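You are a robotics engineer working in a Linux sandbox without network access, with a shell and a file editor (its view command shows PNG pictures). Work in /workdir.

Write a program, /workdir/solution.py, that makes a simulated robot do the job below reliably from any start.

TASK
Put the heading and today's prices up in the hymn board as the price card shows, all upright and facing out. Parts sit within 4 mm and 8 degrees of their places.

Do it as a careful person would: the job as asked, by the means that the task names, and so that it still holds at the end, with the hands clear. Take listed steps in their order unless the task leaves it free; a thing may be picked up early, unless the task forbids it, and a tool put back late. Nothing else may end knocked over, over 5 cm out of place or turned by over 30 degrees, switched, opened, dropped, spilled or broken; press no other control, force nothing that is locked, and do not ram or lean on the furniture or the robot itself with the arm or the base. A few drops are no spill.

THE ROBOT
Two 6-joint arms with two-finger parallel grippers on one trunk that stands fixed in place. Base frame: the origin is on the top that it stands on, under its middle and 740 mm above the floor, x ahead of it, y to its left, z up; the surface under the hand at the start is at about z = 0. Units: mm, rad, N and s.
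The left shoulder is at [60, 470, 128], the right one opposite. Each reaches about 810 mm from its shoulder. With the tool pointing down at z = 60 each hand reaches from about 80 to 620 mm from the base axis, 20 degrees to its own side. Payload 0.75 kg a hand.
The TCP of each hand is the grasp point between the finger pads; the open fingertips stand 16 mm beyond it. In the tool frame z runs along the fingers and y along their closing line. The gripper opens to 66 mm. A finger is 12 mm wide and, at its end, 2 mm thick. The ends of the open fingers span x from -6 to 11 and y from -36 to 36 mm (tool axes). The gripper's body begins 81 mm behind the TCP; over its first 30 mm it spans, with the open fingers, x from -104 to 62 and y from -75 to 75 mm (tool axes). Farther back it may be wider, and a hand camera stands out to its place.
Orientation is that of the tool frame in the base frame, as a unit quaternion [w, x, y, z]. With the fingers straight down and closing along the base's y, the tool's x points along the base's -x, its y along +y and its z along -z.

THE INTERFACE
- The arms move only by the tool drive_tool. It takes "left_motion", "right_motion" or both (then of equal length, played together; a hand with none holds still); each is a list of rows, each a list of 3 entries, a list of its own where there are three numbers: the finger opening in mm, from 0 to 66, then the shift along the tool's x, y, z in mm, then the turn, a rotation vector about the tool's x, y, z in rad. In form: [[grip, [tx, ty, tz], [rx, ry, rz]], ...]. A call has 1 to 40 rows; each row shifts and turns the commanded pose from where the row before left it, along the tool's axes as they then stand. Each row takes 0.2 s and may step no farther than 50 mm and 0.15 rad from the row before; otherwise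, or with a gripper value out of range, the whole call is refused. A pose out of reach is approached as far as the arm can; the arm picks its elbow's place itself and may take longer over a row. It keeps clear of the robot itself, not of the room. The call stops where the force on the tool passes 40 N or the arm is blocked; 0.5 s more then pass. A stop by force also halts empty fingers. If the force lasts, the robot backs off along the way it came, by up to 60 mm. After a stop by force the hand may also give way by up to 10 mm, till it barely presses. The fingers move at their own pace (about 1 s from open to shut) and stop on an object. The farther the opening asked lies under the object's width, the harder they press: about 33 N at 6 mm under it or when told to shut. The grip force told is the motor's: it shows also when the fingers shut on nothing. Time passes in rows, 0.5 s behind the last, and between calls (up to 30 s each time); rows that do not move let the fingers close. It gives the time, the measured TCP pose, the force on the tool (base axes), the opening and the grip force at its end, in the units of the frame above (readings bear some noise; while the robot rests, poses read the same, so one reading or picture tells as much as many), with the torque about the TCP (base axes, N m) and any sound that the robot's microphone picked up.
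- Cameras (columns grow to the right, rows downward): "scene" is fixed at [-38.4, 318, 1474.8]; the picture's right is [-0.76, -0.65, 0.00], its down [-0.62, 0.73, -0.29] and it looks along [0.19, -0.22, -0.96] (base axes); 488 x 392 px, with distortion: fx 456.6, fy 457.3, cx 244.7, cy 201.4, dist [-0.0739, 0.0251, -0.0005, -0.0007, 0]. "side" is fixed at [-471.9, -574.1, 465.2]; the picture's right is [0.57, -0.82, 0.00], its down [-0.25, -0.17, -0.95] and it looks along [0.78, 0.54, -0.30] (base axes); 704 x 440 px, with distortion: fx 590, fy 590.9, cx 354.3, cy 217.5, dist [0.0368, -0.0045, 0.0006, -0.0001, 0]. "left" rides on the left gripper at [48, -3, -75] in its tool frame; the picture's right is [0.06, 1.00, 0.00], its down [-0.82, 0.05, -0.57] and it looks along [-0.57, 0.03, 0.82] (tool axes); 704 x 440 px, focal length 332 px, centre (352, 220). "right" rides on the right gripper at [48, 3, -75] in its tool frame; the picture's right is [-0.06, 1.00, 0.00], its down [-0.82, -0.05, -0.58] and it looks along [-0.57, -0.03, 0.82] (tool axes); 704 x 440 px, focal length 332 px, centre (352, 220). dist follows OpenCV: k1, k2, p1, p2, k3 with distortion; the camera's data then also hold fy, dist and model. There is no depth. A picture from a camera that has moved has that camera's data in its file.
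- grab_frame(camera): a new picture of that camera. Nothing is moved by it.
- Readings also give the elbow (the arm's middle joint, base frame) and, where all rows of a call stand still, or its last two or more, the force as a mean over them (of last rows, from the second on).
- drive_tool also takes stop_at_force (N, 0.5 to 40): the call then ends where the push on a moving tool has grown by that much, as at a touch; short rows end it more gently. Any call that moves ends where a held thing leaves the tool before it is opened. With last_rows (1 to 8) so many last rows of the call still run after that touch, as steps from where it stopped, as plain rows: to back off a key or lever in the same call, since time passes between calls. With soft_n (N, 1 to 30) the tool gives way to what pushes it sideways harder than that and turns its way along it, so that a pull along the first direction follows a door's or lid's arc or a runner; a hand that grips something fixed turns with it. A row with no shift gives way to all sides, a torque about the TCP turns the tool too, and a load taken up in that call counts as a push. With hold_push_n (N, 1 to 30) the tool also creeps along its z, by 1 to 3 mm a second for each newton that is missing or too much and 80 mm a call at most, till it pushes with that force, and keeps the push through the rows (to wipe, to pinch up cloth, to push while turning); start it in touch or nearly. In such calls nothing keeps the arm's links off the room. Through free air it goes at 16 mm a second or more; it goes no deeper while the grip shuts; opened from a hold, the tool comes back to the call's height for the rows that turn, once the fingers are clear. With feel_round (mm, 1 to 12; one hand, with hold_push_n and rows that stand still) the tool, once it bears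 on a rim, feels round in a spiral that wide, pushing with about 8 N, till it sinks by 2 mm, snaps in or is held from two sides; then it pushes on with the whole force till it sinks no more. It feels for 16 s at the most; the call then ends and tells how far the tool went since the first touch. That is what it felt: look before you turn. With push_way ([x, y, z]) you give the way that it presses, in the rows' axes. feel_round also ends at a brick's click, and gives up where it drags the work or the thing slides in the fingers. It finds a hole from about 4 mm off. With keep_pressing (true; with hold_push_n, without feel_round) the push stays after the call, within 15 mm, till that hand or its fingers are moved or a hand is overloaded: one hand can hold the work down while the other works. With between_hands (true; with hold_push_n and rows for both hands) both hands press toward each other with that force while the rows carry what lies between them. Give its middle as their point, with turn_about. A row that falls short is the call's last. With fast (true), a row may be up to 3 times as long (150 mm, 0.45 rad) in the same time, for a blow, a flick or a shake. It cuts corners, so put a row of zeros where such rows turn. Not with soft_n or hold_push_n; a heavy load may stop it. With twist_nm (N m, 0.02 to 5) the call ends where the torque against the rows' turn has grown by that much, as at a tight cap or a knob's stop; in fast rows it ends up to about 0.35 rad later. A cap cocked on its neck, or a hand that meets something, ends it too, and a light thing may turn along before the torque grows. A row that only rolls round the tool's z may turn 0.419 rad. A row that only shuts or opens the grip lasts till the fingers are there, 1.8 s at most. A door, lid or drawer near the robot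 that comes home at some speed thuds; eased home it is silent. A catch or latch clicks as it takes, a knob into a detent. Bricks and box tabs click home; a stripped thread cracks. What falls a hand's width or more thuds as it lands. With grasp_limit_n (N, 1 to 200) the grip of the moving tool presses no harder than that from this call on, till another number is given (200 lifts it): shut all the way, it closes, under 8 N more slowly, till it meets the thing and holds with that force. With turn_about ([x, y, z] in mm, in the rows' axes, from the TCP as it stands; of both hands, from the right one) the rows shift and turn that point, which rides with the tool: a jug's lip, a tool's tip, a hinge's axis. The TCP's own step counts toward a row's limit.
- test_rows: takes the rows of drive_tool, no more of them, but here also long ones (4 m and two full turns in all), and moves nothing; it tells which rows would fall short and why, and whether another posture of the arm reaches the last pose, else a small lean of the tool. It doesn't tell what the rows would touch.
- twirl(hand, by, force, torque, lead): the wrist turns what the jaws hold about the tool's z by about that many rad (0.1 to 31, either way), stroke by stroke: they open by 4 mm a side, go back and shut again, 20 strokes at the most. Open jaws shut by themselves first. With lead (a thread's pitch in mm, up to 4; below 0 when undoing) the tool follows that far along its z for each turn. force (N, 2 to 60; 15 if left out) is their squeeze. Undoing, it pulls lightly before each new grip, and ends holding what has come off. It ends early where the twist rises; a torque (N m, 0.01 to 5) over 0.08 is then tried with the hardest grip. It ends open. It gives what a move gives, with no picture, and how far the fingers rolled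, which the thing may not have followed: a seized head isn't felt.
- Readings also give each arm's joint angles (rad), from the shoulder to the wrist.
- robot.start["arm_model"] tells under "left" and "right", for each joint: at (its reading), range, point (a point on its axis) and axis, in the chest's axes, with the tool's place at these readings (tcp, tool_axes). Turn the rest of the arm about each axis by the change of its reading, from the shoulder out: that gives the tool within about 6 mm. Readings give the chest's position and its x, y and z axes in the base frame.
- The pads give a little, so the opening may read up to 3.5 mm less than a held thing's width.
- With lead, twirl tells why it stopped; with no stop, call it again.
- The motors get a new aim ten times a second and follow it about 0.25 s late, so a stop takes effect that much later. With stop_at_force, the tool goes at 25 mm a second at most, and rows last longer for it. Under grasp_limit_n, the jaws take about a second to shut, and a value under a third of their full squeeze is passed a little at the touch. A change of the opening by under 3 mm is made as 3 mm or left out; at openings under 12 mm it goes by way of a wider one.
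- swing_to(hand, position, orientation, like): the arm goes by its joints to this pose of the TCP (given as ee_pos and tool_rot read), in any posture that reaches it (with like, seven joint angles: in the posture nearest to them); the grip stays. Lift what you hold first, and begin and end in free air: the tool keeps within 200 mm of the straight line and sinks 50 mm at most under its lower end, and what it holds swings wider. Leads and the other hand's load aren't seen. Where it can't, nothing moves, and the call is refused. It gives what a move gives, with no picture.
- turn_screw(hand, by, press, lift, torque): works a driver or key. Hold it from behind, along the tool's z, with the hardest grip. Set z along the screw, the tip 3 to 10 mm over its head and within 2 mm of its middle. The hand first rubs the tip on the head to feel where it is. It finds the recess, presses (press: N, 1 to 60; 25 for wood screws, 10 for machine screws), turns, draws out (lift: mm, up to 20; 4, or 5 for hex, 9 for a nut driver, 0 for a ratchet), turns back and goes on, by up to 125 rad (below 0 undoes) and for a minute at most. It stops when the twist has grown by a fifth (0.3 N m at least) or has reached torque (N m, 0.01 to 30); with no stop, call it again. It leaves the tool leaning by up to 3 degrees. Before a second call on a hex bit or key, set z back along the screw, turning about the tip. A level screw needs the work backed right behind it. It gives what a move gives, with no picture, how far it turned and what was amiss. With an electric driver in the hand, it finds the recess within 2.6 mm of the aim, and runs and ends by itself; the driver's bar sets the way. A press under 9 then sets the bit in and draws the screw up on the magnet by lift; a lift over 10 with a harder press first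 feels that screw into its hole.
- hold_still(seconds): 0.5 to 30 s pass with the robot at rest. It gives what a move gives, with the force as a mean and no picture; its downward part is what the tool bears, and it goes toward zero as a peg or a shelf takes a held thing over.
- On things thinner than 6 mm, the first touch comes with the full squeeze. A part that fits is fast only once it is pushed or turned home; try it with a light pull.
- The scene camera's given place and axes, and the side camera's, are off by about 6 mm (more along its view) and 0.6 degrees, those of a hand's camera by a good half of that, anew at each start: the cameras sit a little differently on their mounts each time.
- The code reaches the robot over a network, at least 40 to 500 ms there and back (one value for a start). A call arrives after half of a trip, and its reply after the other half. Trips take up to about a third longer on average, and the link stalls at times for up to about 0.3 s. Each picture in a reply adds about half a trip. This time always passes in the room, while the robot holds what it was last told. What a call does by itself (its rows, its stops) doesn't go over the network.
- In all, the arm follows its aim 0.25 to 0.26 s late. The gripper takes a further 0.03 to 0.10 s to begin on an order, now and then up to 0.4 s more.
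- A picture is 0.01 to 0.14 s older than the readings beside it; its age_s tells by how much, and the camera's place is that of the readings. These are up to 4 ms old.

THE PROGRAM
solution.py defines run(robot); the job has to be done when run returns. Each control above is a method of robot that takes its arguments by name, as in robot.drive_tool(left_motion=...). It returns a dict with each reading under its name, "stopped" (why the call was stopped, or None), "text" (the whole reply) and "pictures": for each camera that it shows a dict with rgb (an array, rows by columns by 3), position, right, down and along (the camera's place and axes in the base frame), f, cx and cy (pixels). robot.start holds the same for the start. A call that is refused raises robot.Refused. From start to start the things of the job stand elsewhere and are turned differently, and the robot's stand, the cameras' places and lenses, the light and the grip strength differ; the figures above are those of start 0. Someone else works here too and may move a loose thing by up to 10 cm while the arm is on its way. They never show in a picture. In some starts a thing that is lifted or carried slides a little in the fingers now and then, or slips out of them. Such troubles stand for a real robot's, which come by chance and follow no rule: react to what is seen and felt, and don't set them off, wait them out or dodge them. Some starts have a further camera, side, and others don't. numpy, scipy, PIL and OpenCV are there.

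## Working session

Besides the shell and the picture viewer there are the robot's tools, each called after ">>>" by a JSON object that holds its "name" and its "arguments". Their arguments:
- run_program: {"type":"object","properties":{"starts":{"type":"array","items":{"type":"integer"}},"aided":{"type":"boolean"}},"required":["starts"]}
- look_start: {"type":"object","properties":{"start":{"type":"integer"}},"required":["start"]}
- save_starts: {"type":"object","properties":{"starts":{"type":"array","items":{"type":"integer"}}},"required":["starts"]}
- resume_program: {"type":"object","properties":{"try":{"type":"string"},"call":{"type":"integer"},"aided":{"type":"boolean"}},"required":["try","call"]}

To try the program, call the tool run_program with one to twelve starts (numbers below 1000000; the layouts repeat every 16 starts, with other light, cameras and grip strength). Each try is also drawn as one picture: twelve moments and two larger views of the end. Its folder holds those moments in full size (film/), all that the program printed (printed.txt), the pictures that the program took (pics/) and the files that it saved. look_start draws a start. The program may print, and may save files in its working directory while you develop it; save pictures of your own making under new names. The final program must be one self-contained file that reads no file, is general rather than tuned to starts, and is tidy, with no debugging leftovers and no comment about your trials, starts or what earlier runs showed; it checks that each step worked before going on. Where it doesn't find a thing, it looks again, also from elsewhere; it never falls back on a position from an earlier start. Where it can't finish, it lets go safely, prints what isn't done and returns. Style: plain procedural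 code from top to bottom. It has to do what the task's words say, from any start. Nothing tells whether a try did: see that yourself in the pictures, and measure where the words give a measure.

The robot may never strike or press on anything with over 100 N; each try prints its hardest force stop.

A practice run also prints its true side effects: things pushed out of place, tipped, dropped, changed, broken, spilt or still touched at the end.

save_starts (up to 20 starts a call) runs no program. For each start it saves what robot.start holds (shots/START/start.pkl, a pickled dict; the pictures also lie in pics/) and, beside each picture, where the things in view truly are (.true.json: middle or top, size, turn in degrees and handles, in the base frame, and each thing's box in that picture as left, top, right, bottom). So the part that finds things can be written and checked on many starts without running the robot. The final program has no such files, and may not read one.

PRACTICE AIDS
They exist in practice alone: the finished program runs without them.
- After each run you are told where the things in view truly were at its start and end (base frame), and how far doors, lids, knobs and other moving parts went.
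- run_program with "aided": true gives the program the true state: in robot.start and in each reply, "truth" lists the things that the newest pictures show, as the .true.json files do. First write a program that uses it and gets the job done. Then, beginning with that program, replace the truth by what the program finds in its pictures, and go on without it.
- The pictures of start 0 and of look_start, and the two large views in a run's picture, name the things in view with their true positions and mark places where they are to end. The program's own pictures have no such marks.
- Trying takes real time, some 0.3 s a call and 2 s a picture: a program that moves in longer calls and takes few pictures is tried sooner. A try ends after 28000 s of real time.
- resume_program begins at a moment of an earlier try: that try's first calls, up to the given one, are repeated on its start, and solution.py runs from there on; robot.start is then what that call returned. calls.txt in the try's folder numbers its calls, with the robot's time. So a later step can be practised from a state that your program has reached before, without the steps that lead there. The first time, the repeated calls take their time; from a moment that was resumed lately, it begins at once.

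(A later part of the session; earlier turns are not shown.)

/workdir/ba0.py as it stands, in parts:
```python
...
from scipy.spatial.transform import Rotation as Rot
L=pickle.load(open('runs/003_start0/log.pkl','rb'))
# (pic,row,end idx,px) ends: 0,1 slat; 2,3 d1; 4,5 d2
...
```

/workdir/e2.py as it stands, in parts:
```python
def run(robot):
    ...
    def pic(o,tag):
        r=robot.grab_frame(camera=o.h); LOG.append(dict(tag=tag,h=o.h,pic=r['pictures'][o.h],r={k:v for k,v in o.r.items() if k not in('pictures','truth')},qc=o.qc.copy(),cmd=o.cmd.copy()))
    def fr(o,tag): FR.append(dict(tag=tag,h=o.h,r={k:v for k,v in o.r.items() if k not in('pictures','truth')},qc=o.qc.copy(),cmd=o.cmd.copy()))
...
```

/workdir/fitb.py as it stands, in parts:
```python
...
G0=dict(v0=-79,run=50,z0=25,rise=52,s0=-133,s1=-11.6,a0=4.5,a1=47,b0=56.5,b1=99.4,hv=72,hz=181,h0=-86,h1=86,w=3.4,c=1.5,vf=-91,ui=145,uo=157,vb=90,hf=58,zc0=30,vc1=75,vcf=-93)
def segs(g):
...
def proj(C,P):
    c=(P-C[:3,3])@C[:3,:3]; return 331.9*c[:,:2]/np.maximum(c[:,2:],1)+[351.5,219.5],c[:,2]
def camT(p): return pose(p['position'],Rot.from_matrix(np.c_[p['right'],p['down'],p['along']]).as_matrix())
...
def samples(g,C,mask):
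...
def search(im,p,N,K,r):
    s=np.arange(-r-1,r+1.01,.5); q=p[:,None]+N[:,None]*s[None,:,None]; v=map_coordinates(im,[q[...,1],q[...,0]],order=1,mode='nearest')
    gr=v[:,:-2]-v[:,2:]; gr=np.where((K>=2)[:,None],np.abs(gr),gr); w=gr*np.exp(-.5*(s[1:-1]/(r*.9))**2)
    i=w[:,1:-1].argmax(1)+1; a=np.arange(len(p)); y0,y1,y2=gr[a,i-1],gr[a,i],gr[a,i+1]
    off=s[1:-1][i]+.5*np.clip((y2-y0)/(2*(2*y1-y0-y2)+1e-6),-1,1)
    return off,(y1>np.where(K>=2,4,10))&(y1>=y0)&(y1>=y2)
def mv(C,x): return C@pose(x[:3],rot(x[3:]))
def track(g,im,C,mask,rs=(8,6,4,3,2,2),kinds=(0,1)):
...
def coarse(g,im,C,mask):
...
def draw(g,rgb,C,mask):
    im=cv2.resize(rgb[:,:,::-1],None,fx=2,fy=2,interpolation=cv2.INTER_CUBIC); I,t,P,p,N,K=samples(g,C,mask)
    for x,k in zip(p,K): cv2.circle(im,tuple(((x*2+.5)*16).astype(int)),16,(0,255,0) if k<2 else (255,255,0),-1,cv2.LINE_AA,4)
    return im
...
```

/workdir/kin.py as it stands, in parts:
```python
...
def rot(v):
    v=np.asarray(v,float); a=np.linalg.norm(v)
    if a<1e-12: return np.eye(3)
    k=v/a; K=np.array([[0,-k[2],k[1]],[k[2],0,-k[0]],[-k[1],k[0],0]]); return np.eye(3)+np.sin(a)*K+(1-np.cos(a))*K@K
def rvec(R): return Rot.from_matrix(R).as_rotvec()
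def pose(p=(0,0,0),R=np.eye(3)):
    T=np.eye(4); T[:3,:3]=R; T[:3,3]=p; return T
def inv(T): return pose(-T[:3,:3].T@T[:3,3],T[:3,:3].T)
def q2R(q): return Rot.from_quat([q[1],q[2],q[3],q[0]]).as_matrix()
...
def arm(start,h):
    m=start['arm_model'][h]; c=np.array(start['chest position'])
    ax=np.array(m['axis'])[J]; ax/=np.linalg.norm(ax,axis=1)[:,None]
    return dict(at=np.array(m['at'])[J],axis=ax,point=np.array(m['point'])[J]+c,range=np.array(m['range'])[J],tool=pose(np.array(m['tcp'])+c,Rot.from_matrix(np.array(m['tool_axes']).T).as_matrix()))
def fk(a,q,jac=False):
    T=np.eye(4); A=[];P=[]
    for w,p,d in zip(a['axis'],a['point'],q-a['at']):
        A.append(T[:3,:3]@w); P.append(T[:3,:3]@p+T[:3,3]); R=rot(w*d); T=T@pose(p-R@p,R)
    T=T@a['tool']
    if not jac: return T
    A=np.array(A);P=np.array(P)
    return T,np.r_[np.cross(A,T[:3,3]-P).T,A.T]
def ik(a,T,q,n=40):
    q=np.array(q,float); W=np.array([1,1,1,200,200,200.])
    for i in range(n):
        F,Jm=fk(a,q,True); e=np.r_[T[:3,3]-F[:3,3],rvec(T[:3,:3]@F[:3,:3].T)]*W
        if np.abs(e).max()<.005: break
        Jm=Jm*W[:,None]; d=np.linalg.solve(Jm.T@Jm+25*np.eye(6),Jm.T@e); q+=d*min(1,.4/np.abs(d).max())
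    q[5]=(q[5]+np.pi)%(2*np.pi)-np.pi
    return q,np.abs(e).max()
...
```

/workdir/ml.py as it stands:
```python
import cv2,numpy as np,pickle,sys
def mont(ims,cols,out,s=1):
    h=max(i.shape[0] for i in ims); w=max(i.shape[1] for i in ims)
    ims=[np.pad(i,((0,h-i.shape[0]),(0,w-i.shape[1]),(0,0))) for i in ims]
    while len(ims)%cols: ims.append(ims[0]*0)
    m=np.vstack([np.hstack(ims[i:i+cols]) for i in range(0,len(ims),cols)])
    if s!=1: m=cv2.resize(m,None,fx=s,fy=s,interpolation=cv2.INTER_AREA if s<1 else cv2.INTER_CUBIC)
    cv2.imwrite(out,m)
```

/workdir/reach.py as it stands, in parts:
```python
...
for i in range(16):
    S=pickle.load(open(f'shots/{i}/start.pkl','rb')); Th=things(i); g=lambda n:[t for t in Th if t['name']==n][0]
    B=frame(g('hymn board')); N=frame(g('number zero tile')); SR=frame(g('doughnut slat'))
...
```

View /workdir/v/a.png

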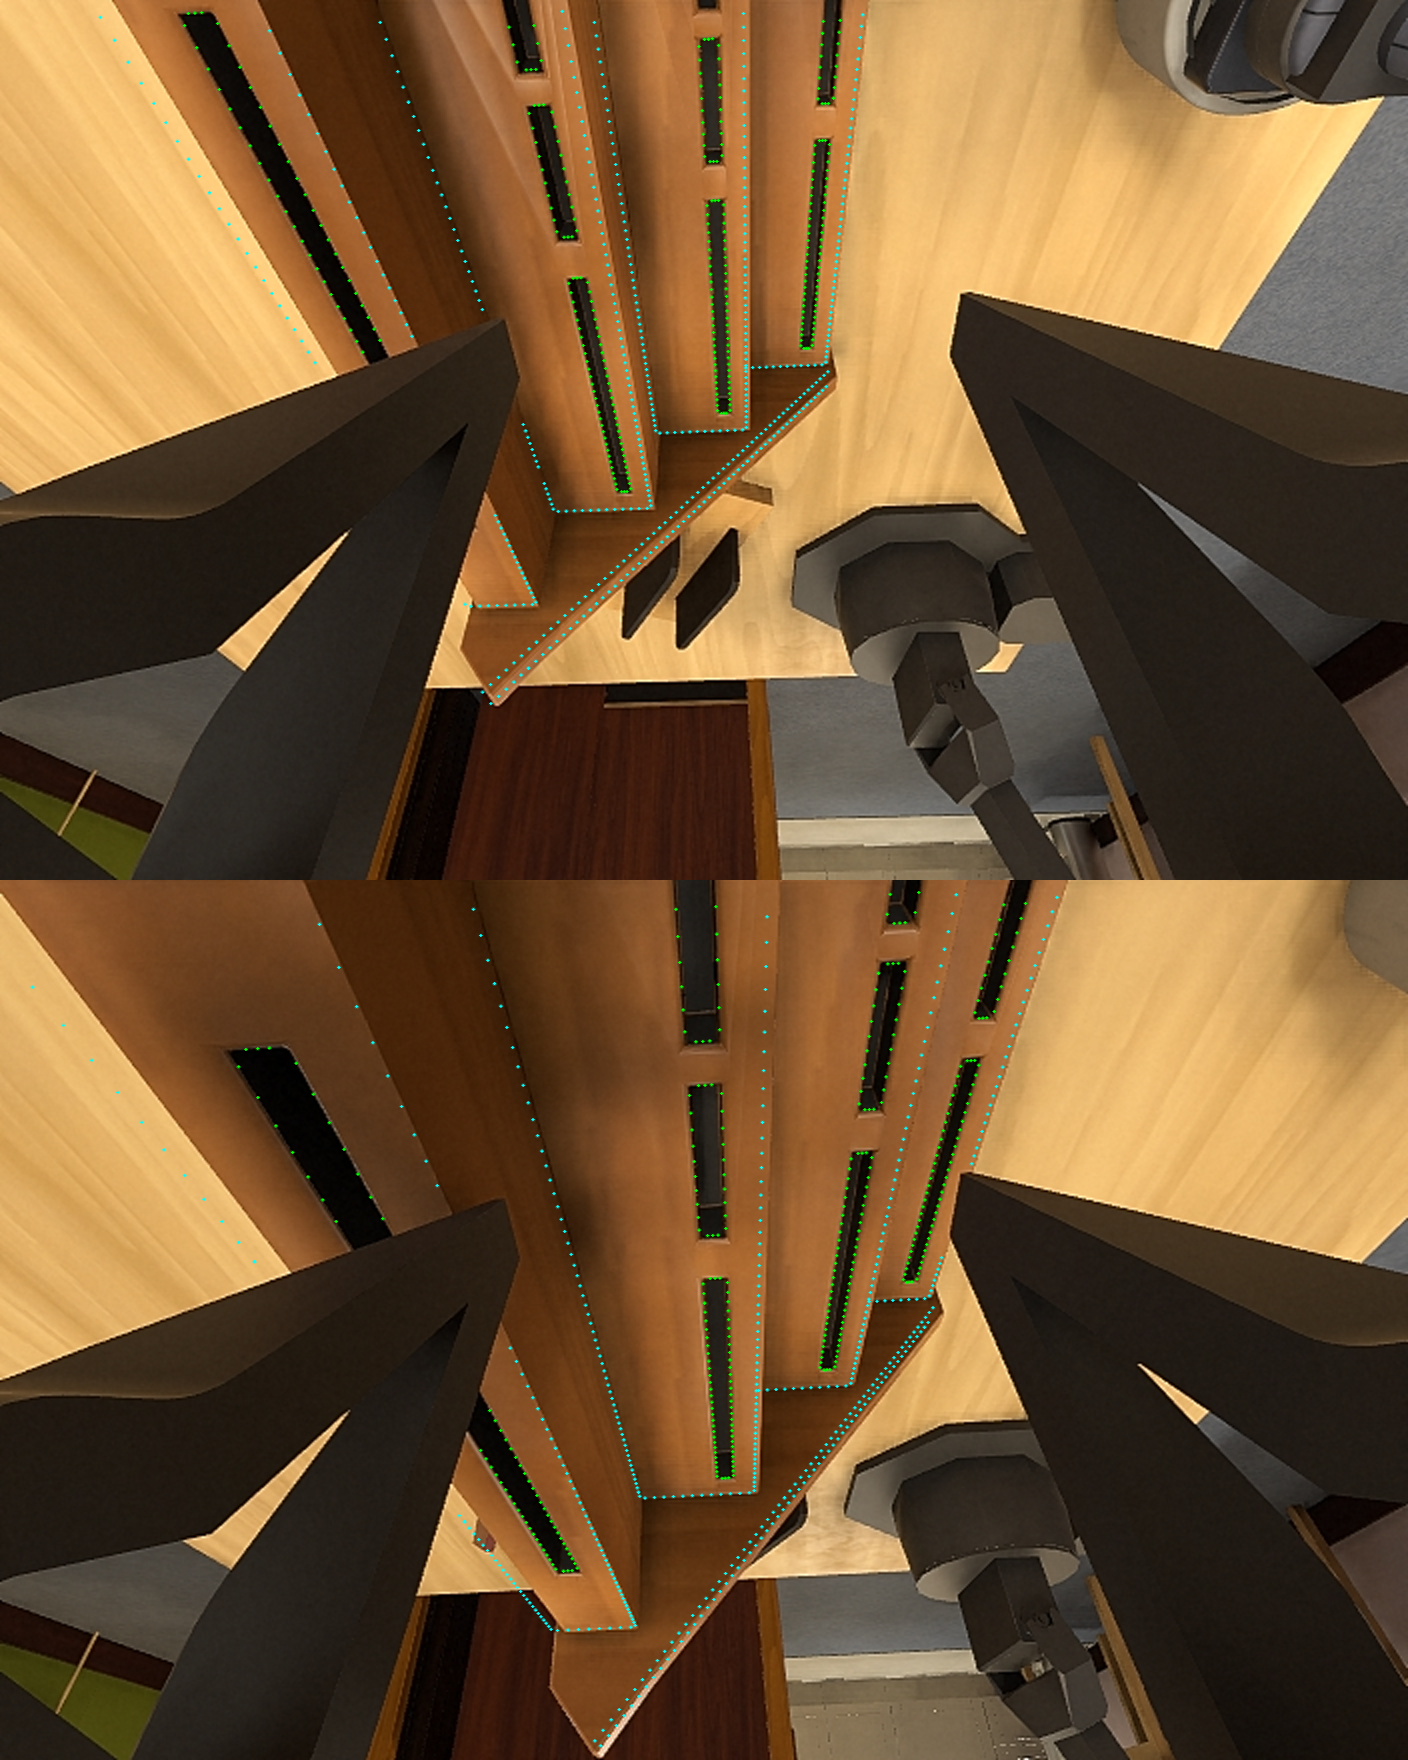

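```bash
cd /workdir; cat > fitb2.py <<'E'
from fitb import *
V=pickle.load(open('V.pkl','rb')); g=dict(G0); g.update(vf=-92.5,vb=86,zc0=37,vc1=76)
W=[v for v in V if v['l']['tag']=='board']
L=pickle.load(open('runs/003_start0/log.pkl','rb')); m=[v for v in V if v['run']==0 and v['h']=='right'][0]
for i in(1,2,3,4):
    p=L[i][2]['pictures']['right']; im=gaussian_filter(p['rgb'][:,:,0].astype(float),.7); C0=inv(m['B'])@camT(p)
    C,s=max((track(g,im,c,m['mask']) for c in coarse(g,im,C0,m['mask'])),key=lambda x:x[1]); W.append(dict(l=dict(pic=p),C=C,C0=C0,mask=m['mask']))
free=[n for n in names if n not in('v0','z0','vcf')]
for rnd,r in enumerate((4,3,2,2,2)):
    M=[]
    for v in W:
        im=gaussian_filter(v['l']['pic']['rgb'][:,:,0].astype(float),.7); I,t,P,p,N,K=samples(g,v['C'],v['mask']); off,ok=search(im,p,N,K,r); M.append((I[ok],t[ok],(p+N*off[:,None])[ok],N[ok],K[ok]))
    def rs(g,k,C):
        A,B,_,_=g; I,t,q,N,K=M[k]; return ((proj(C,A[I]+(B-A)[I]*t[:,None])[0]-q)*N).sum(1)
    for it in range(3):
        n=len(free); Hs=np.zeros((n,n)); b=np.zeros(n); S0=segs(g); Sg=[segs({**g,f:g[f]+.01}) for f in free]; keep=[]; allr=[]
        for k,v in enumerate(W):
            e=rs(S0,k,v['C']); Jg=np.array([(rs(s,k,v['C'])-e)/.01 for s in Sg]).T; Jc=np.array([(rs(S0,k,mv(v['C'],d))-e)/1e-4 for d in np.eye(6)*1e-4]).T
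            w=1/(1+(e/.5)**2); Hc=np.linalg.inv(Jc.T@(Jc*w[:,None])+np.eye(6)*1e-3); X=Jg.T@(Jc*w[:,None]); bc=Jc.T@(w*e)
            Hs+=Jg.T@(Jg*w[:,None])-X@Hc@X.T; b+=Jg.T@(w*e)-X@Hc@bc; keep.append((Hc,X,bc)); allr.append(np.c_[e,M[k][4]])
        i=free.index('run'); Hs[i,i]+=1e6; b[i]+=1e6*(g['run']-50)
        d=-np.linalg.solve(Hs+np.eye(n)*.5,b)
        for f,x in zip(free,d): g[f]+=x
        for v,(Hc,X,bc) in zip(W,keep): v['C']=mv(v['C'],-Hc@(bc+X.T@d))
allr=np.vstack(allr); print({k:round(float(x),2) for k,x in g.items()}); print([(k,int((allr[:,1]==k).sum()),round(np.median(np.abs(allr[allr[:,1]==k,0])),2)) for k in range(7)])
for v in V:
    im=gaussian_filter(v['l']['pic']['rgb'][:,:,0].astype(float),.7); v['C']=track(g,im,v['C'],v['mask'],(3,2,2,2),(0,1,2,3,4,5,6))[0]
pickle.dump((V,g),open('V2.pkl','wb'))
mont([draw(g,W[i]['l']['pic']['rgb'],W[i]['C'],W[i]['mask']) for i in(-3,-2)],1,'v/a.png',.8)
E
python3 fitb2.py; cat > an2.py <<'E'
from fitb import *
np.set_printoptions(precision=1)
V,g=pickle.load(open('V2.pkl','rb'))
for v in V:
    if v['run']==4 or (v['run']==8 and v['l']['tag']!='board'): continue
    h=v['h']; r=v['l']['r']; T=pose(r[h+'_ee_pos'],q2R(r[h+'_tool_rot'])); X=inv(T)@camT(v['l']['pic']); Tt=v['B']@v['C']@inv(X)
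    print(v['run'],h[0],v['l']['tag'],Tt[:3,3]-T[:3,3],np.degrees(rvec(T[:3,:3].T@Tt[:3,:3])).round(1),np.array(r[h+'_joint angles'])[J].round(1) if v['l']['tag']=='board' else '')
E
python3 an2.py
```

```text
{'v0': -79.0, 'run': 50.0, 'z0': 25.0, 'rise': 52.5, 's0': -133.25, 's1': -11.31, 'a0': 3.36, 'a1': 47.06, 'b0': 55.78, 'b1': 99.24, 'hv': 71.05, 'hz': 182.54, 'h0': -85.85, 'h1': 86.11, 'w': 3.49, 'c': 1.03, 'vf': -92.91, 'ui': 145.77, 'uo': 157.28, 'vb': 85.05, 'hf': 57.0, 'zc0': 39.27, 'vc1': 72.57, 'vcf': -93.0}
[(0, 8813, np.float64(0.13)), (1, 1437, np.float64(0.12)), (2, 6638, np.float64(0.12)), (3, 3511, np.float64(0.38)), (4, 1507, np.float64(0.11)), (5, 722, np.float64(0.13)), (6, 3493, np.float64(0.15))]
0 l board [-3.4 -2.3  3.6] [-0.9 -0.9 -7.8] [ 1.1 -0.1  1.5  0.1  1.5 -0.5]
0 l board [-3.9 -1.9  3.4] [-0.8 -1.  -7.7] [ 1.2 -0.1  1.7  0.1  1.4 -0.4]
0 l board [-3.5 -1.4  2.7] [-0.7 -1.  -7.8] [ 1.2 -0.1  1.9  0.1  1.2 -0.4]
0 l board [-3.3 -2.2  1.8] [-0.8 -0.9 -8. ] [ 1.3  0.1  1.9  0.   1.2 -0.3]
0 l board [-2.7 -0.2  2.7] [-0.9 -0.9 -7.8] [ 1.2 -0.1  2.1  0.2  0.8 -0.5]
0 l board [-2.5 -1.4  2.8] [-0.9 -0.9 -7.9] [ 1.1  0.   1.8  0.1  1.2 -0.5]
0 l board [-2.1 -0.6  3.5] [-1.  -0.7 -7.8] [ 0.9 -0.   1.7  0.2  1.2 -0.7]
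0 l board [-1.9 -0.4  4.2] [-1.1 -0.6 -7.8] [ 0.8  0.1  1.4  0.4  1.2 -0.8]
0 l hyst [-3.3 -1.9  3.4] [-0.8 -0.9 -7.9] 
0 l hyst [-2.5 -1.8  2.2] [-0.7 -1.  -7.9] 
0 l hyst [-3.7 -1.9  3.8] [-0.9 -0.9 -7.8] 
0 l hyst [-2.9 -2.   2.2] [-0.8 -1.  -7.9] 
0 l hyst [-3.2 -2.   3.2] [-0.8 -0.9 -7.9] 
0 l hyst [-3.3 -1.7  3.2] [-0.9 -0.9 -7.9] 
0 l hyst [-3.2 -1.9  3.1] [-0.9 -0.9 -7.9] 
0 l hyst [-3.1 -2.   2.9] [-0.9 -0.9 -7.9] 
0 l hyst [-3.4 -1.7  3.4] [-0.9 -0.9 -7.9] 
0 l hyst [-3.3 -1.9  3.3] [-0.9 -0.9 -7.8] 
0 l hyst [-3.2 -2.1  3.2] [-0.8 -0.9 -7.9] 
0 l hyst [-3.1 -1.8  3.3] [-0.9 -0.9 -7.9] 
0 l hyst [-3.1 -2.1  3.2] [-0.9 -0.9 -7.9] 
0 l hyst [-3.2 -1.9  3.2] [-0.9 -0.9 -7.9] 
0 l hyst [-3.1 -1.8  3.1] [-0.9 -0.9 -7.9] 
0 l hyst [-3.3 -1.9  3.1] [-0.9 -0.9 -7.9] 
0 l hyst [-3.4 -1.6  3.3] [-0.8 -0.9 -7.9] 
0 r board [ 3.6 -4.6 -1.2] [ 0.8  1.8 -0.5] [ 1.2  0.3  1.   0.1  1.6 -0.4]
0 r board [ 4.1 -4.4 -0.6] [ 0.9  1.8 -0.6] [ 1.3  0.4  1.1  0.   1.5 -0.3]
0 r board [ 4.4 -4.3 -1.2] [ 0.9  1.8 -0.8] [ 1.3  0.3  1.4  0.   1.3 -0.3]
0 r board [ 4.7 -4.6 -0.4] [ 1.1  1.8 -0.7] [ 1.3  0.5  1.3  0.   1.4 -0.2]
0 r board [ 4.1 -3.6 -2.5] [ 0.5  1.8 -1.1] [ 1.3  0.3  1.7  0.1  0.9 -0.3]
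0 r board [ 4.  -4.3 -1. ] [ 0.8  1.8 -0.7] [ 1.2  0.4  1.3  0.1  1.3 -0.4]
0 r board [ 3.2 -4.1 -1.9] [ 0.4  1.9 -0.8] [ 1.1  0.4  1.2  0.2  1.3 -0.5]
0 r board [ 2.1 -3.2 -3.2] [ 0.1  1.9 -0.9] [ 1.   0.4  1.   0.3  1.3 -0.6]
0 r hyst [ 3.8 -4.4 -0.6] [ 0.8  1.8 -0.7] 
0 r hyst [ 3.9 -4.6 -0.9] [ 0.9  1.8 -0.6] 
0 r hyst [ 4.  -4.2 -0.5] [ 0.7  1.8 -0.7] 
0 r hyst [ 4.  -4.7 -0.6] [ 0.9  1.8 -0.6] 
0 r hyst [ 4.1 -4.6 -1.1] [ 0.9  1.8 -0.6] 
0 r hyst [ 4.1 -4.6 -1. ] [ 0.9  1.8 -0.6] 
0 r hyst [ 4.  -4.6 -0.7] [ 0.8  1.8 -0.6] 
0 r hyst [ 4.1 -4.7 -0.7] [ 0.9  1.8 -0.6] 
0 r hyst [ 3.9 -4.5 -0.7] [ 0.8  1.8 -0.6] 
0 r hyst [ 4.  -4.6 -0.7] [ 0.8  1.8 -0.7] 
0 r hyst [ 3.8 -4.5 -0.9] [ 0.8  1.8 -0.6] 
0 r hyst [ 3.8 -4.4 -0.7] [ 0.9  1.8 -0.6] 
0 r hyst [ 3.8 -4.6 -0.8] [ 0.8  1.8 -0.6] 
0 r hyst [ 4.1 -4.5 -0.7] [ 0.8  1.8 -0.6] 
0 r hyst [ 4.  -4.6 -0.9] [ 0.8  1.8 -0.6] 
0 r hyst [ 4.2 -4.5 -1.1] [ 0.8  1.8 -0.6] 
0 r hyst [ 3.9 -4.5 -0.9] [ 0.8  1.8 -0.6] 
8 l board [-3.9  3.9 -3.7] [-1.2  2.2  2.5] [ 1.1  0.4  0.8  0.1  1.7 -0.6]
8 l board [-3.4  5.3 -3.8] [-1.2  2.1  2.8] [ 1.1  0.4  1.1  0.1  1.6 -0.5]
8 l board [-3.3  6.4 -4.1] [-1.2  2.   3.3] [ 1.2  0.4  1.3  0.1  1.3 -0.5]
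8 l board [-2.9  6.5 -3.4] [-1.5  2.   3.1] [ 1.2  0.5  1.3  0.   1.4 -0.4]
8 l board [-4.6  5.8 -5.7] [-0.7  2.   3.9] [ 1.1  0.3  1.6  0.2  1.  -0.6]
8 l board [-3.6  5.1 -4. ] [-1.1  2.2  3.1] [ 1.1  0.4  1.2  0.1  1.4 -0.6]
8 l board [-4.4  3.7 -4.6] [-0.9  2.4  3. ] [ 0.9  0.5  1.   0.2  1.4 -0.7]
8 l board [ -6.1   1.7 -10.6] [-0.3  2.8  2.1] [ 0.9  0.8  0.4  0.4  1.6 -0.7]
8 r board [-8.8 -2.7  3.6] [-1.2 -0.9  0.2] [ 1.   0.1  1.3  0.1  1.5 -0.5]
8 r board [-8.7 -2.6  3.4] [-1.3 -0.8  0.4] [ 1.1  0.1  1.5  0.1  1.4 -0.4]
8 r board [-8.  -2.6  2.4] [-1.3 -0.6  0.8] [ 1.1  0.1  1.7  0.1  1.2 -0.4]
8 r board [-8.2 -2.6  2.2] [-1.4 -0.6  0.7] [ 1.1  0.2  1.7  0.   1.3 -0.4]
8 r board [-6.5 -3.1  2. ] [-0.9 -0.6  1.1] [ 1.1  0.   2.   0.2  0.9 -0.5]
8 r board [-7.8 -2.7  3.1] [-1.2 -0.9  0.7] [ 1.   0.1  1.6  0.1  1.2 -0.5]
8 r board [-7.2 -3.4  3.8] [-1.  -1.   0.6] [ 0.8  0.1  1.5  0.2  1.3 -0.7]
8 r board [-6.6 -3.5  4.9] [-0.7 -1.1  0.4] [ 0.7  0.2  1.3  0.4  1.3 -0.8]
```

```bash
cd /workdir; cat > an3.py <<'E'
from fitb import *
np.set_printoptions(precision=2)
V,g=pickle.load(open('V2.pkl','rb'))
for run in(0,8,4):
  for h in('left','right'):
    W=[v for v in V if v['run']==run and v['h']==h and v['l']['tag']=='board']; a=arm(W[0]['start'],h)
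    for v in W:
        r=v['l']['r']; v['T']=pose(r[h+'_ee_pos'],q2R(r[h+'_tool_rot'])); v['q']=ik(a,v['T'],np.array(r[h+'_joint angles'])[J])[0]; v['X']=inv(v['T'])@camT(v['l']['pic'])
    def res(x,pr=True):
        o=[]
        for v in W:
            B=v['B']@pose([x[9],x[10],0],rot([0,0,x[11]])); D=inv(fk(a,v['q']+x[:6])@pose(x[6:9])@v['X'])@B@v['C']@pose([0,0,120]); o+=list(D[:3,3]-[0,0,120])+list(np.degrees(rvec(D[:3,:3]))*2)
        return np.r_[o,x/np.r_[[.05]*6,[3]*3,1,1,.01]*.3] if pr else np.reshape(o,(-1,6))/[1,1,1,2,2,2]
    s=least_squares(res,np.zeros(12)); print(run,h,np.degrees(s.x[:6]),s.x[6:11],'rms',np.sqrt((res(s.x,False)**2).mean(0)))
print(W[0]['X'].round(4))
for run in(0,8,4):
  D=pickle.load(open(f'runs/004_start{run}/log.pkl','rb'))
  for h in('left','right'):
    a=arm(D['start'],h); F=[f for f in D['FR'] if f['h']==h and f['tag']=='ramp']; e=[]
    for f in F:
        r=f['r']; T=pose(r[h+'_ee_pos'],q2R(r[h+'_tool_rot'])); e.append(f['qc']-ik(a,T,f['qc'])[0])
    e=np.array(e)*1000; up=np.r_[2:8,31:40]; dn=np.r_[15:24,46:48]
    T,Jm=fk(a,f['qc'],True)
    print(run,h,'reach',round(np.hypot(Jm[0,0],Jm[1,0])),'+',e[up].mean(0).round(1),e[up].std(0).round(1),'-',e[dn].mean(0).round(1),e[dn].std(0).round(1))
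E
python3 an3.py
```

```text
0 left [ 0.11 -0.46  0.77 -0.41 -1.51  8.17] [-1.81 -4.26 -3.08  0.96  0.37] rms [0.59 0.45 0.34 0.06 0.13 0.09]
0 right [ 0.04  0.05 -0.28 -1.35  1.67 -0.21] [-1.01 -1.19  1.5   0.34 -0.2 ] rms [0.31 0.29 0.19 0.06 0.06 0.08]
8 left [ 1.1   0.8  -0.6  -2.42  0.89 -0.84] [ 3.6  -3.47 -0.96  0.68  0.13] rms [0.28 0.89 0.42 0.16 0.16 0.12]
8 right [-0.76 -0.47  0.44  1.7   0.03 -0.74] [ 0.28  6.02 -1.22 -1.15  0.62] rms [0.36 0.38 0.31 0.05 0.08 0.02]
4 left [-0.38 -0.42  0.34  1.43 -1.45 -1.08] [-2.11 -6.93 -5.71  1.36  0.74] rms [0.37 0.33 0.28 0.05 0.05 0.03]
4 right [ 0.38 -1.08  1.68 -1.64 -0.98 -1.81] [-5.56  3.43  1.6   0.05  0.22] rms [1.02 0.53 0.29 0.11 0.14 0.16]
[[ -0.06  -0.82  -0.57  47.67]
 [  1.    -0.05  -0.04   2.45]
 [  0.    -0.58   0.82 -74.16]
 [  0.     0.     0.     1.  ]]
0 left reach 380 + [ 5.8 -3.1 -4.7  1.6  3.8  6.5] [1.6 1.2 2.  1.7 1.8 3.2] - [ -4.1 -23.3 -18.2  -3.3  -3.2  -4.6] [1.8 1.6 1.5 3.1 1.7 2.9]
0 right reach 491 + [ 5.8 -7.2 -1.4  2.1 -0.2  6.5] [1.1 2.2 3.3 2.1 3.1 2.1] - [ -4.4 -31.2 -14.8  -2.2  -4.8  -5.9] [1.6 1.5 2.9 2.7 2.2 2.8]
8 left reach 502 + [ 4.5 -9.  -6.4  3.8  0.1  6.1] [1.5 4.3 2.9 2.4 3.2 2.5] - [ -4.1 -32.6 -12.2  -0.8  -5.4  -5.5] [1.5 2.8 4.2 2.2 3.1 3.4]
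8 right reach 418 + [ 6.6 -4.5 -2.7  4.4 -0.   5.6] [1.3 1.6 2.5 1.9 2.2 3.2] - [ -5.4 -26.8 -15.7  -1.6  -3.7  -5.6] [1.1 1.5 2.5 1.4 2.5 1.7]
4 left reach 410 + [ 6.  -4.8 -3.2  4.6  1.4  4.5] [1.7 1.5 2.5 2.3 2.6 2.9] - [ -6.6 -25.1 -18.5  -1.8  -3.1  -4.4] [1.5 2.1 2.5 2.1 3.3 3. ]
4 right reach 525 + [  6.1 -10.6  -3.7   3.2  -1.4   2.2] [1.  3.  6.  2.1 5.4 1.7] - [ -6.1 -34.6  -8.6  -1.9  -4.9  -2.8] [1.7 3.2 3.9 2.4 4.4 2.5]
```

```bash
cd /workdir; cat > fing.py <<'E'
from fitb import *
from skimage import measure if False else None
E
cat > fing.py <<'E'
from fitb import *
# sub-pixel finger outline lines near the tips
def lines(R,op):
    R=gaussian_filter(R.astype(float),.7); out=[]
    m=(R<115).astype(np.uint8); m[:118]=0; m=cv2.morphologyEx(m,cv2.MORPH_OPEN,np.ones((3,3)))
    return m
ims=[]
D=pickle.load(open('runs/004_start4/log.pkl','rb'))
for h in('left','right'):
    Ls=[l for l in D['LOG'] if l.get('h')==h and l['tag']=='grip']
    for l in (Ls[3],Ls[0],Ls[1]):
        im=l['pic']['rgb'][110:290,190:510,::-1]; ims.append(cv2.resize((255*(im/255.)**.6).astype(np.uint8),None,fx=2,fy=2,interpolation=cv2.INTER_CUBIC)); print(l['r'][h+'_opening'],end=' ')
mont(ims,3,'v/a.png')
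E
python3 fing.py
```

```text
66.0 30.0 6.0 65.6 30.0 6.0 
```

View /workdir/v/a.png

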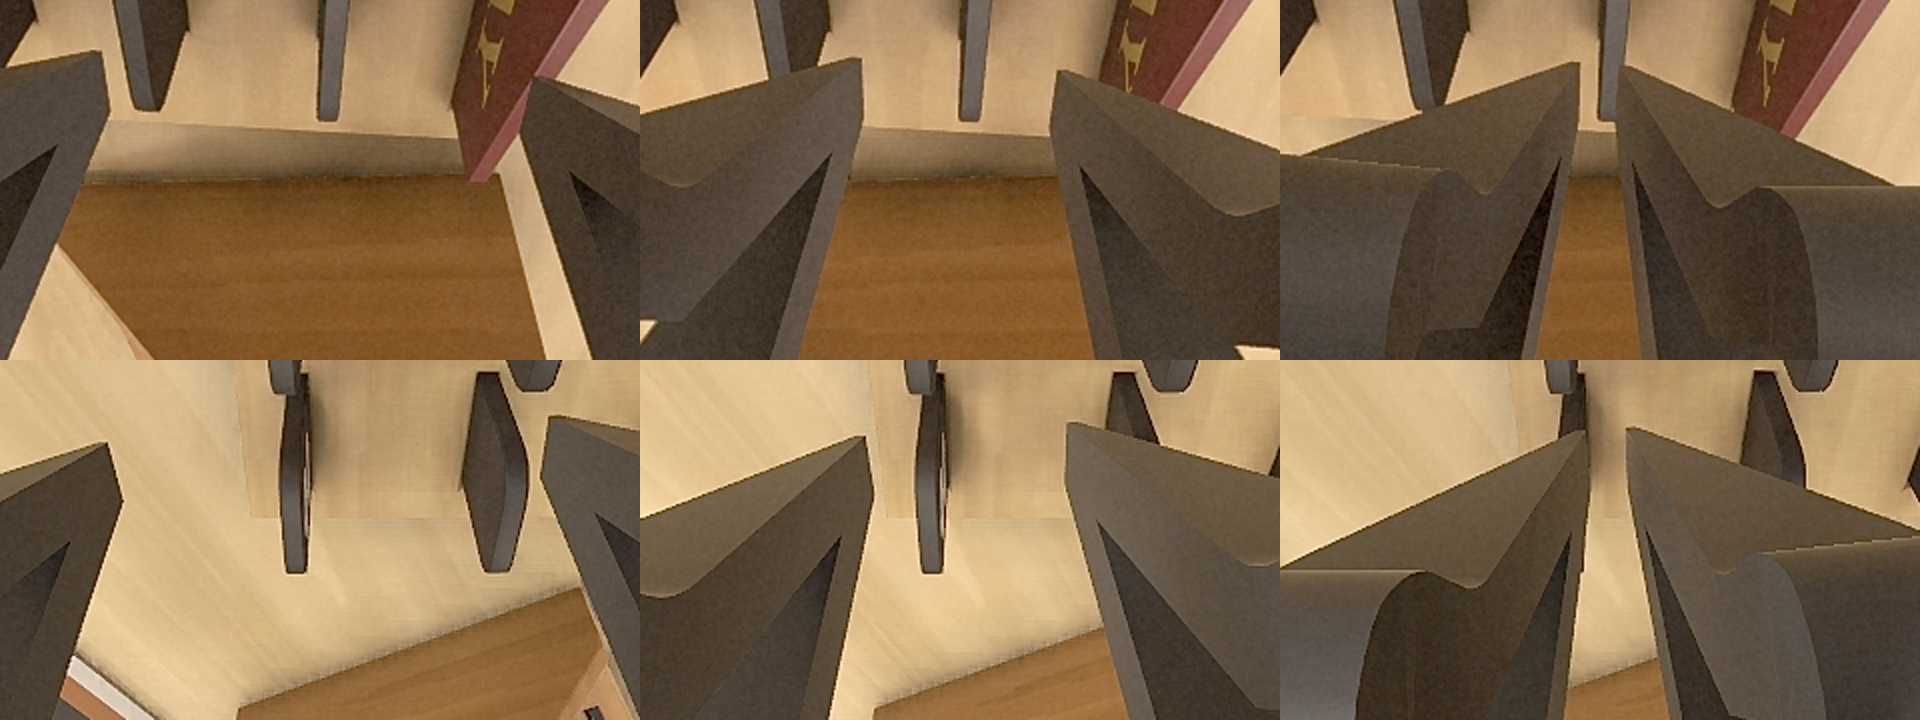

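```bash
cd /workdir; cat > fing.py <<'E'
from fitb import *
NOM={}
def nomX(r,p,h): return inv(pose(r[h+'_ee_pos'],q2R(r[h+'_tool_rot'])))@camT(p)
data=[]
for i in range(16):
    S=pickle.load(open(f'shots/{i}/start.pkl','rb'))
    for h in('left','right'): data.append(((i,h),S['pictures'][h]['rgb'],S[h+'_opening'])); NOM.setdefault(h,[]).append(nomX(S,S['pictures'][h],h))
for run in(0,8,4):
    for l in pickle.load(open(f'runs/004_start{run}/log.pkl','rb'))['LOG']:
        if l['tag']=='grip' and l['r'][l['h']+'_opening']>3: data.append(((run,l['h']),l['pic']['rgb'],l['r'][l['h']+'_opening']))
for h in NOM:
    M=np.array(NOM[h]); print(h,M[:,:3,3].mean(0),M[:,:3,3].std(0),np.degrees(Rot.from_matrix(M[:,:3,:3]).mean().as_rotvec()),np.degrees(Rot.from_matrix(M[:,:3,:3]).as_rotvec().std(0))); NOM[h]=pose(M[:,:3,3].mean(0),Rot.from_matrix(M[:,:3,:3]).mean().as_matrix())
F=np.array([[22,15,-20],[10,1,16],[10,0,16],[0,0,16],[-14,3,-25.]])
def pts(F,op):
    P=[];Dd=[];Dk=[];K=[]
    for s in(-1,1):
        G=(F+[0,op/2,0])*[1,s,1]
        for k,(a,b,t) in enumerate(((G[1],G[0],np.linspace(.12,.6,12)),(G[2],G[3],np.linspace(.2,.8,8)),(G[3],G[4],np.linspace(.1,.8,12)))):
            P+=list(a+(b-a)*t[:,None]); Dd+=[b-a]*len(t); Dk+=[[-1,0,-1] if k==0 else [0,s,0]]*len(t)
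    return np.array(P),np.array(Dd),np.array(Dk,float)
def meas(F,op,C,im,r):
    P,Dd,Dk=pts(F,op); p=proj(C,P)[0]; d=proj(C,P+Dd*.01)[0]-p; N=np.c_[-d[:,1],d[:,0]]; N/=np.linalg.norm(N,axis=1)[:,None]; N*=np.sign(((proj(C,P+Dk)[0]-p)*N).sum(1))[:,None]
    off,ok=search(im,p,N,np.zeros(len(p)),r); return p+N*off[:,None],N,ok
keys=sorted({d[0] for d in data}); ims=[gaussian_filter(d[1][:,:,0].astype(float),.7) for d in data]; off={k:np.zeros(3) for k in keys}
for rnd,r in enumerate((25,20,14,10,6,4,3,2,2)):
    M=[meas(F,d[2],pose(off[d[0]])@NOM[d[0][1]],im,r) for d,im in zip(data,ims)]
    def un(x): 
        G=F.copy(); G[0,:2]=x[:2]; G[1]=[x[2],x[3],x[4]]; G[2]=[x[2],x[5],x[4]]; G[3]=[x[6],x[5],x[4]]; G[4,:2]=x[7:9]; return G
    def res(x):
        G=un(x); o=[]
        for d,(q,N,ok) in zip(data,M):
            k=keys.index(d[0]); o.append((((proj(pose(x[9+3*k:12+3*k])@NOM[d[0][1]],pts(G,d[2])[0])[0]-q)*N).sum(1))[ok])
        return np.r_[np.concatenate(o),x[9:]/10,(x[4]-16)*5]
    x=np.r_[F[0,:2],F[1],F[2,1],F[3,0],F[4,:2],np.concatenate([off[k] for k in keys])]
    s=least_squares(res,x,loss='cauchy',f_scale=max(.5,r/5),max_nfev=8); F=un(s.x); off={k:s.x[9+3*i:12+3*i] for i,k in enumerate(keys)}
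print(F,np.median(np.abs(s.fun))); O=np.array([off[k] for k in keys]); print(O.mean(0),O.std(0),np.abs(O).max(0)); print({k:off[k].round(1) for k in keys if k[0] in(0,4,8)})
print([round(float((np.abs(((proj(pose(off[d[0]])@NOM[d[0][1]],pts(F,d[2])[0])[0]-q)*N).sum(1))[ok]<1).sum()/len(ok)),2) for d,(q,N,ok) in zip(data,M)])
E
python3 fing.py
```

```text
left [ 47.79  -2.84 -74.77] [0.8  0.65 0.14] [-28.04 -26.47  83.6 ] [0.06 0.06 0.06]
right [ 47.86   2.94 -74.24] [0.58 0.46 0.23] [-26.88 -28.55  90.21] [0.07 0.08 0.08]
[[ 14.66  18.13 -20.  ]
 [  7.71   1.48  16.01]
 [  7.71  -0.05  16.01]
 [ -2.28  -0.05  16.01]
 [-17.01   4.04 -25.  ]] 0.1524753453025649
[ 0.13 -0.21 -1.77] [2.32 2.08 4.53] [ 4.77  4.55 14.05]
{(0, 'left'): array([-0.3,  3.3, -3.1]), (0, 'right'): array([-0.5, -4.2,  0.6]), (4, 'left'): array([-1.4,  1.1, -6. ]), (4, 'right'): array([-1.8, -0.9, -3.2]), (8, 'left'): array([ 0.8, -2.4,  3.1]), (8, 'right'): array([ 1.1,  0.2, -2.5])}
[0.8, 0.78, 0.53, 0.88, 0.38, 0.94, 0.34, 0.55, 0.88, 0.81, 0.64, 0.59, 0.61, 0.77, 0.94, 0.38, 0.84, 0.66, 0.47, 0.61, 0.89, 0.56, 0.72, 0.56, 0.84, 0.78, 0.38, 0.55, 0.75, 0.61, 0.83, 0.78, 0.59, 0.73, 0.73, 0.75, 0.72, 0.78, 0.67, 0.66, 0.69, 0.7, 0.8, 0.67, 0.61, 0.61, 0.83, 0.81, 0.78, 0.91]
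```

```bash
cd /workdir; cat > card.py <<'E'
from fitb import *
L=pickle.load(open('runs/003_start0/log.pkl','rb'))
p=L[10][2]['pictures']['right']; im=p['rgb'][:,:,::-1]
# card corners (bottom-left, bottom-right, top-left) by eye; refine by lines
g=gaussian_filter(p['rgb'][:,:,2].astype(float),.7)
def line(a,b):
    a=np.array(a,float);b=np.array(b,float); q=a+(b-a)*np.linspace(0,1,20)[:,None]; n=np.array([-(b-a)[1],(b-a)[0]]); n/=np.linalg.norm(n); N=np.tile(n,(20,1))
    off,ok=search(g,q,N,np.full(20,2),4); q=(q+N*off[:,None])[ok]; vx,vy,x,y=cv2.fitLine(q.astype(np.float32),cv2.DIST_HUBER,0,.01,.01).ravel(); return np.cross([x,y,1],[x+vx,y+vy,1])
bot=line((185,50),(555,135)); right=line((168,55),(145,170)); top=line((230,389),(520,405)); left=line((541,320),(533,398))
X=lambda a,b:np.cross(a,b)[:2]/np.cross(a,b)[2]
c=np.array([X(bot,left),X(bot,right),X(top,right),X(top,left)]); c[0]=[565,138]; print(c)
for Hh in(290,297,300,305):
    O=np.array([[-210,0,0],[210,0,0],[210,Hh,0],[-210,Hh,0.]]); K=np.array([[331.9,0,351.5],[0,331.9,219.5],[0,0,1]]); ok,rv,tv=cv2.solvePnP(O,c,K,None); print(Hh,np.abs(cv2.projectPoints(O,rv,tv,K,None)[0][:,0]-c).mean(),(camT(p)@pose(tv.ravel(),rot(rv.ravel())))[:3].round(2).tolist())
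Hm=cv2.getPerspectiveTransform(c.astype(np.float32),np.float32([[0,900],[1260,900],[1260,0],[0,0]])); w=cv2.warpPerspective(im,Hm,(1260,900),flags=cv2.INTER_CUBIC)
m=((w[:,:,2]<115)&(w[:,:,2].astype(int)-w[:,:,0]<45)).astype(np.uint8); m=cv2.morphologyEx(m,cv2.MORPH_OPEN,np.ones((5,5))); n,lab,st,_=cv2.connectedComponentsWithStats(m)
for s in st[1:]:
    if s[4]>3000: print(round(s[0]/3-210,1),round((s[0]+s[2])/3-210,1),round(300-(s[1]+s[3])/3,1),round(300-s[1]/3,1))
p=L[12][2]['pictures']['left']; h=cv2.resize(p['rgb'][100:270,200:450,::-1][::-1,::-1],None,fx=4,fy=4,interpolation=cv2.INTER_CUBIC)
mont([w,h],2,'v/a.png',.7)
E
python3 card.py
```

```text
[[565.   138.  ]
 [168.05  44.75]
 [107.28 381.79]
 [530.44 406.09]]
290 2.5719746949104616 [[-0.32, 0.47, -0.82, 449.47], [-0.95, -0.19, 0.26, -260.65], [-0.03, 0.86, 0.5, 12.22]]
297 0.9647060421412972 [[-0.31, 0.47, -0.83, 449.87], [-0.95, -0.19, 0.25, -262.12], [-0.04, 0.86, 0.5, 7.66]]
300 0.31905311803275627 [[-0.3, 0.47, -0.83, 450.06], [-0.95, -0.19, 0.24, -262.69], [-0.04, 0.86, 0.5, 5.71]]
305 0.918235990727724 [[-0.3, 0.47, -0.83, 450.39], [-0.95, -0.19, 0.24, -263.57], [-0.04, 0.86, 0.5, 2.47]]
75.7 210.0 80.3 300.0
-210.0 -1.3 20.7 216.0
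-155.3 -1.0 140.7 189.3
16.7 66.3 140.3 189.0
16.7 66.3 80.3 129.3
16.7 66.0 20.3 69.0
75.7 125.3 20.3 69.0
```

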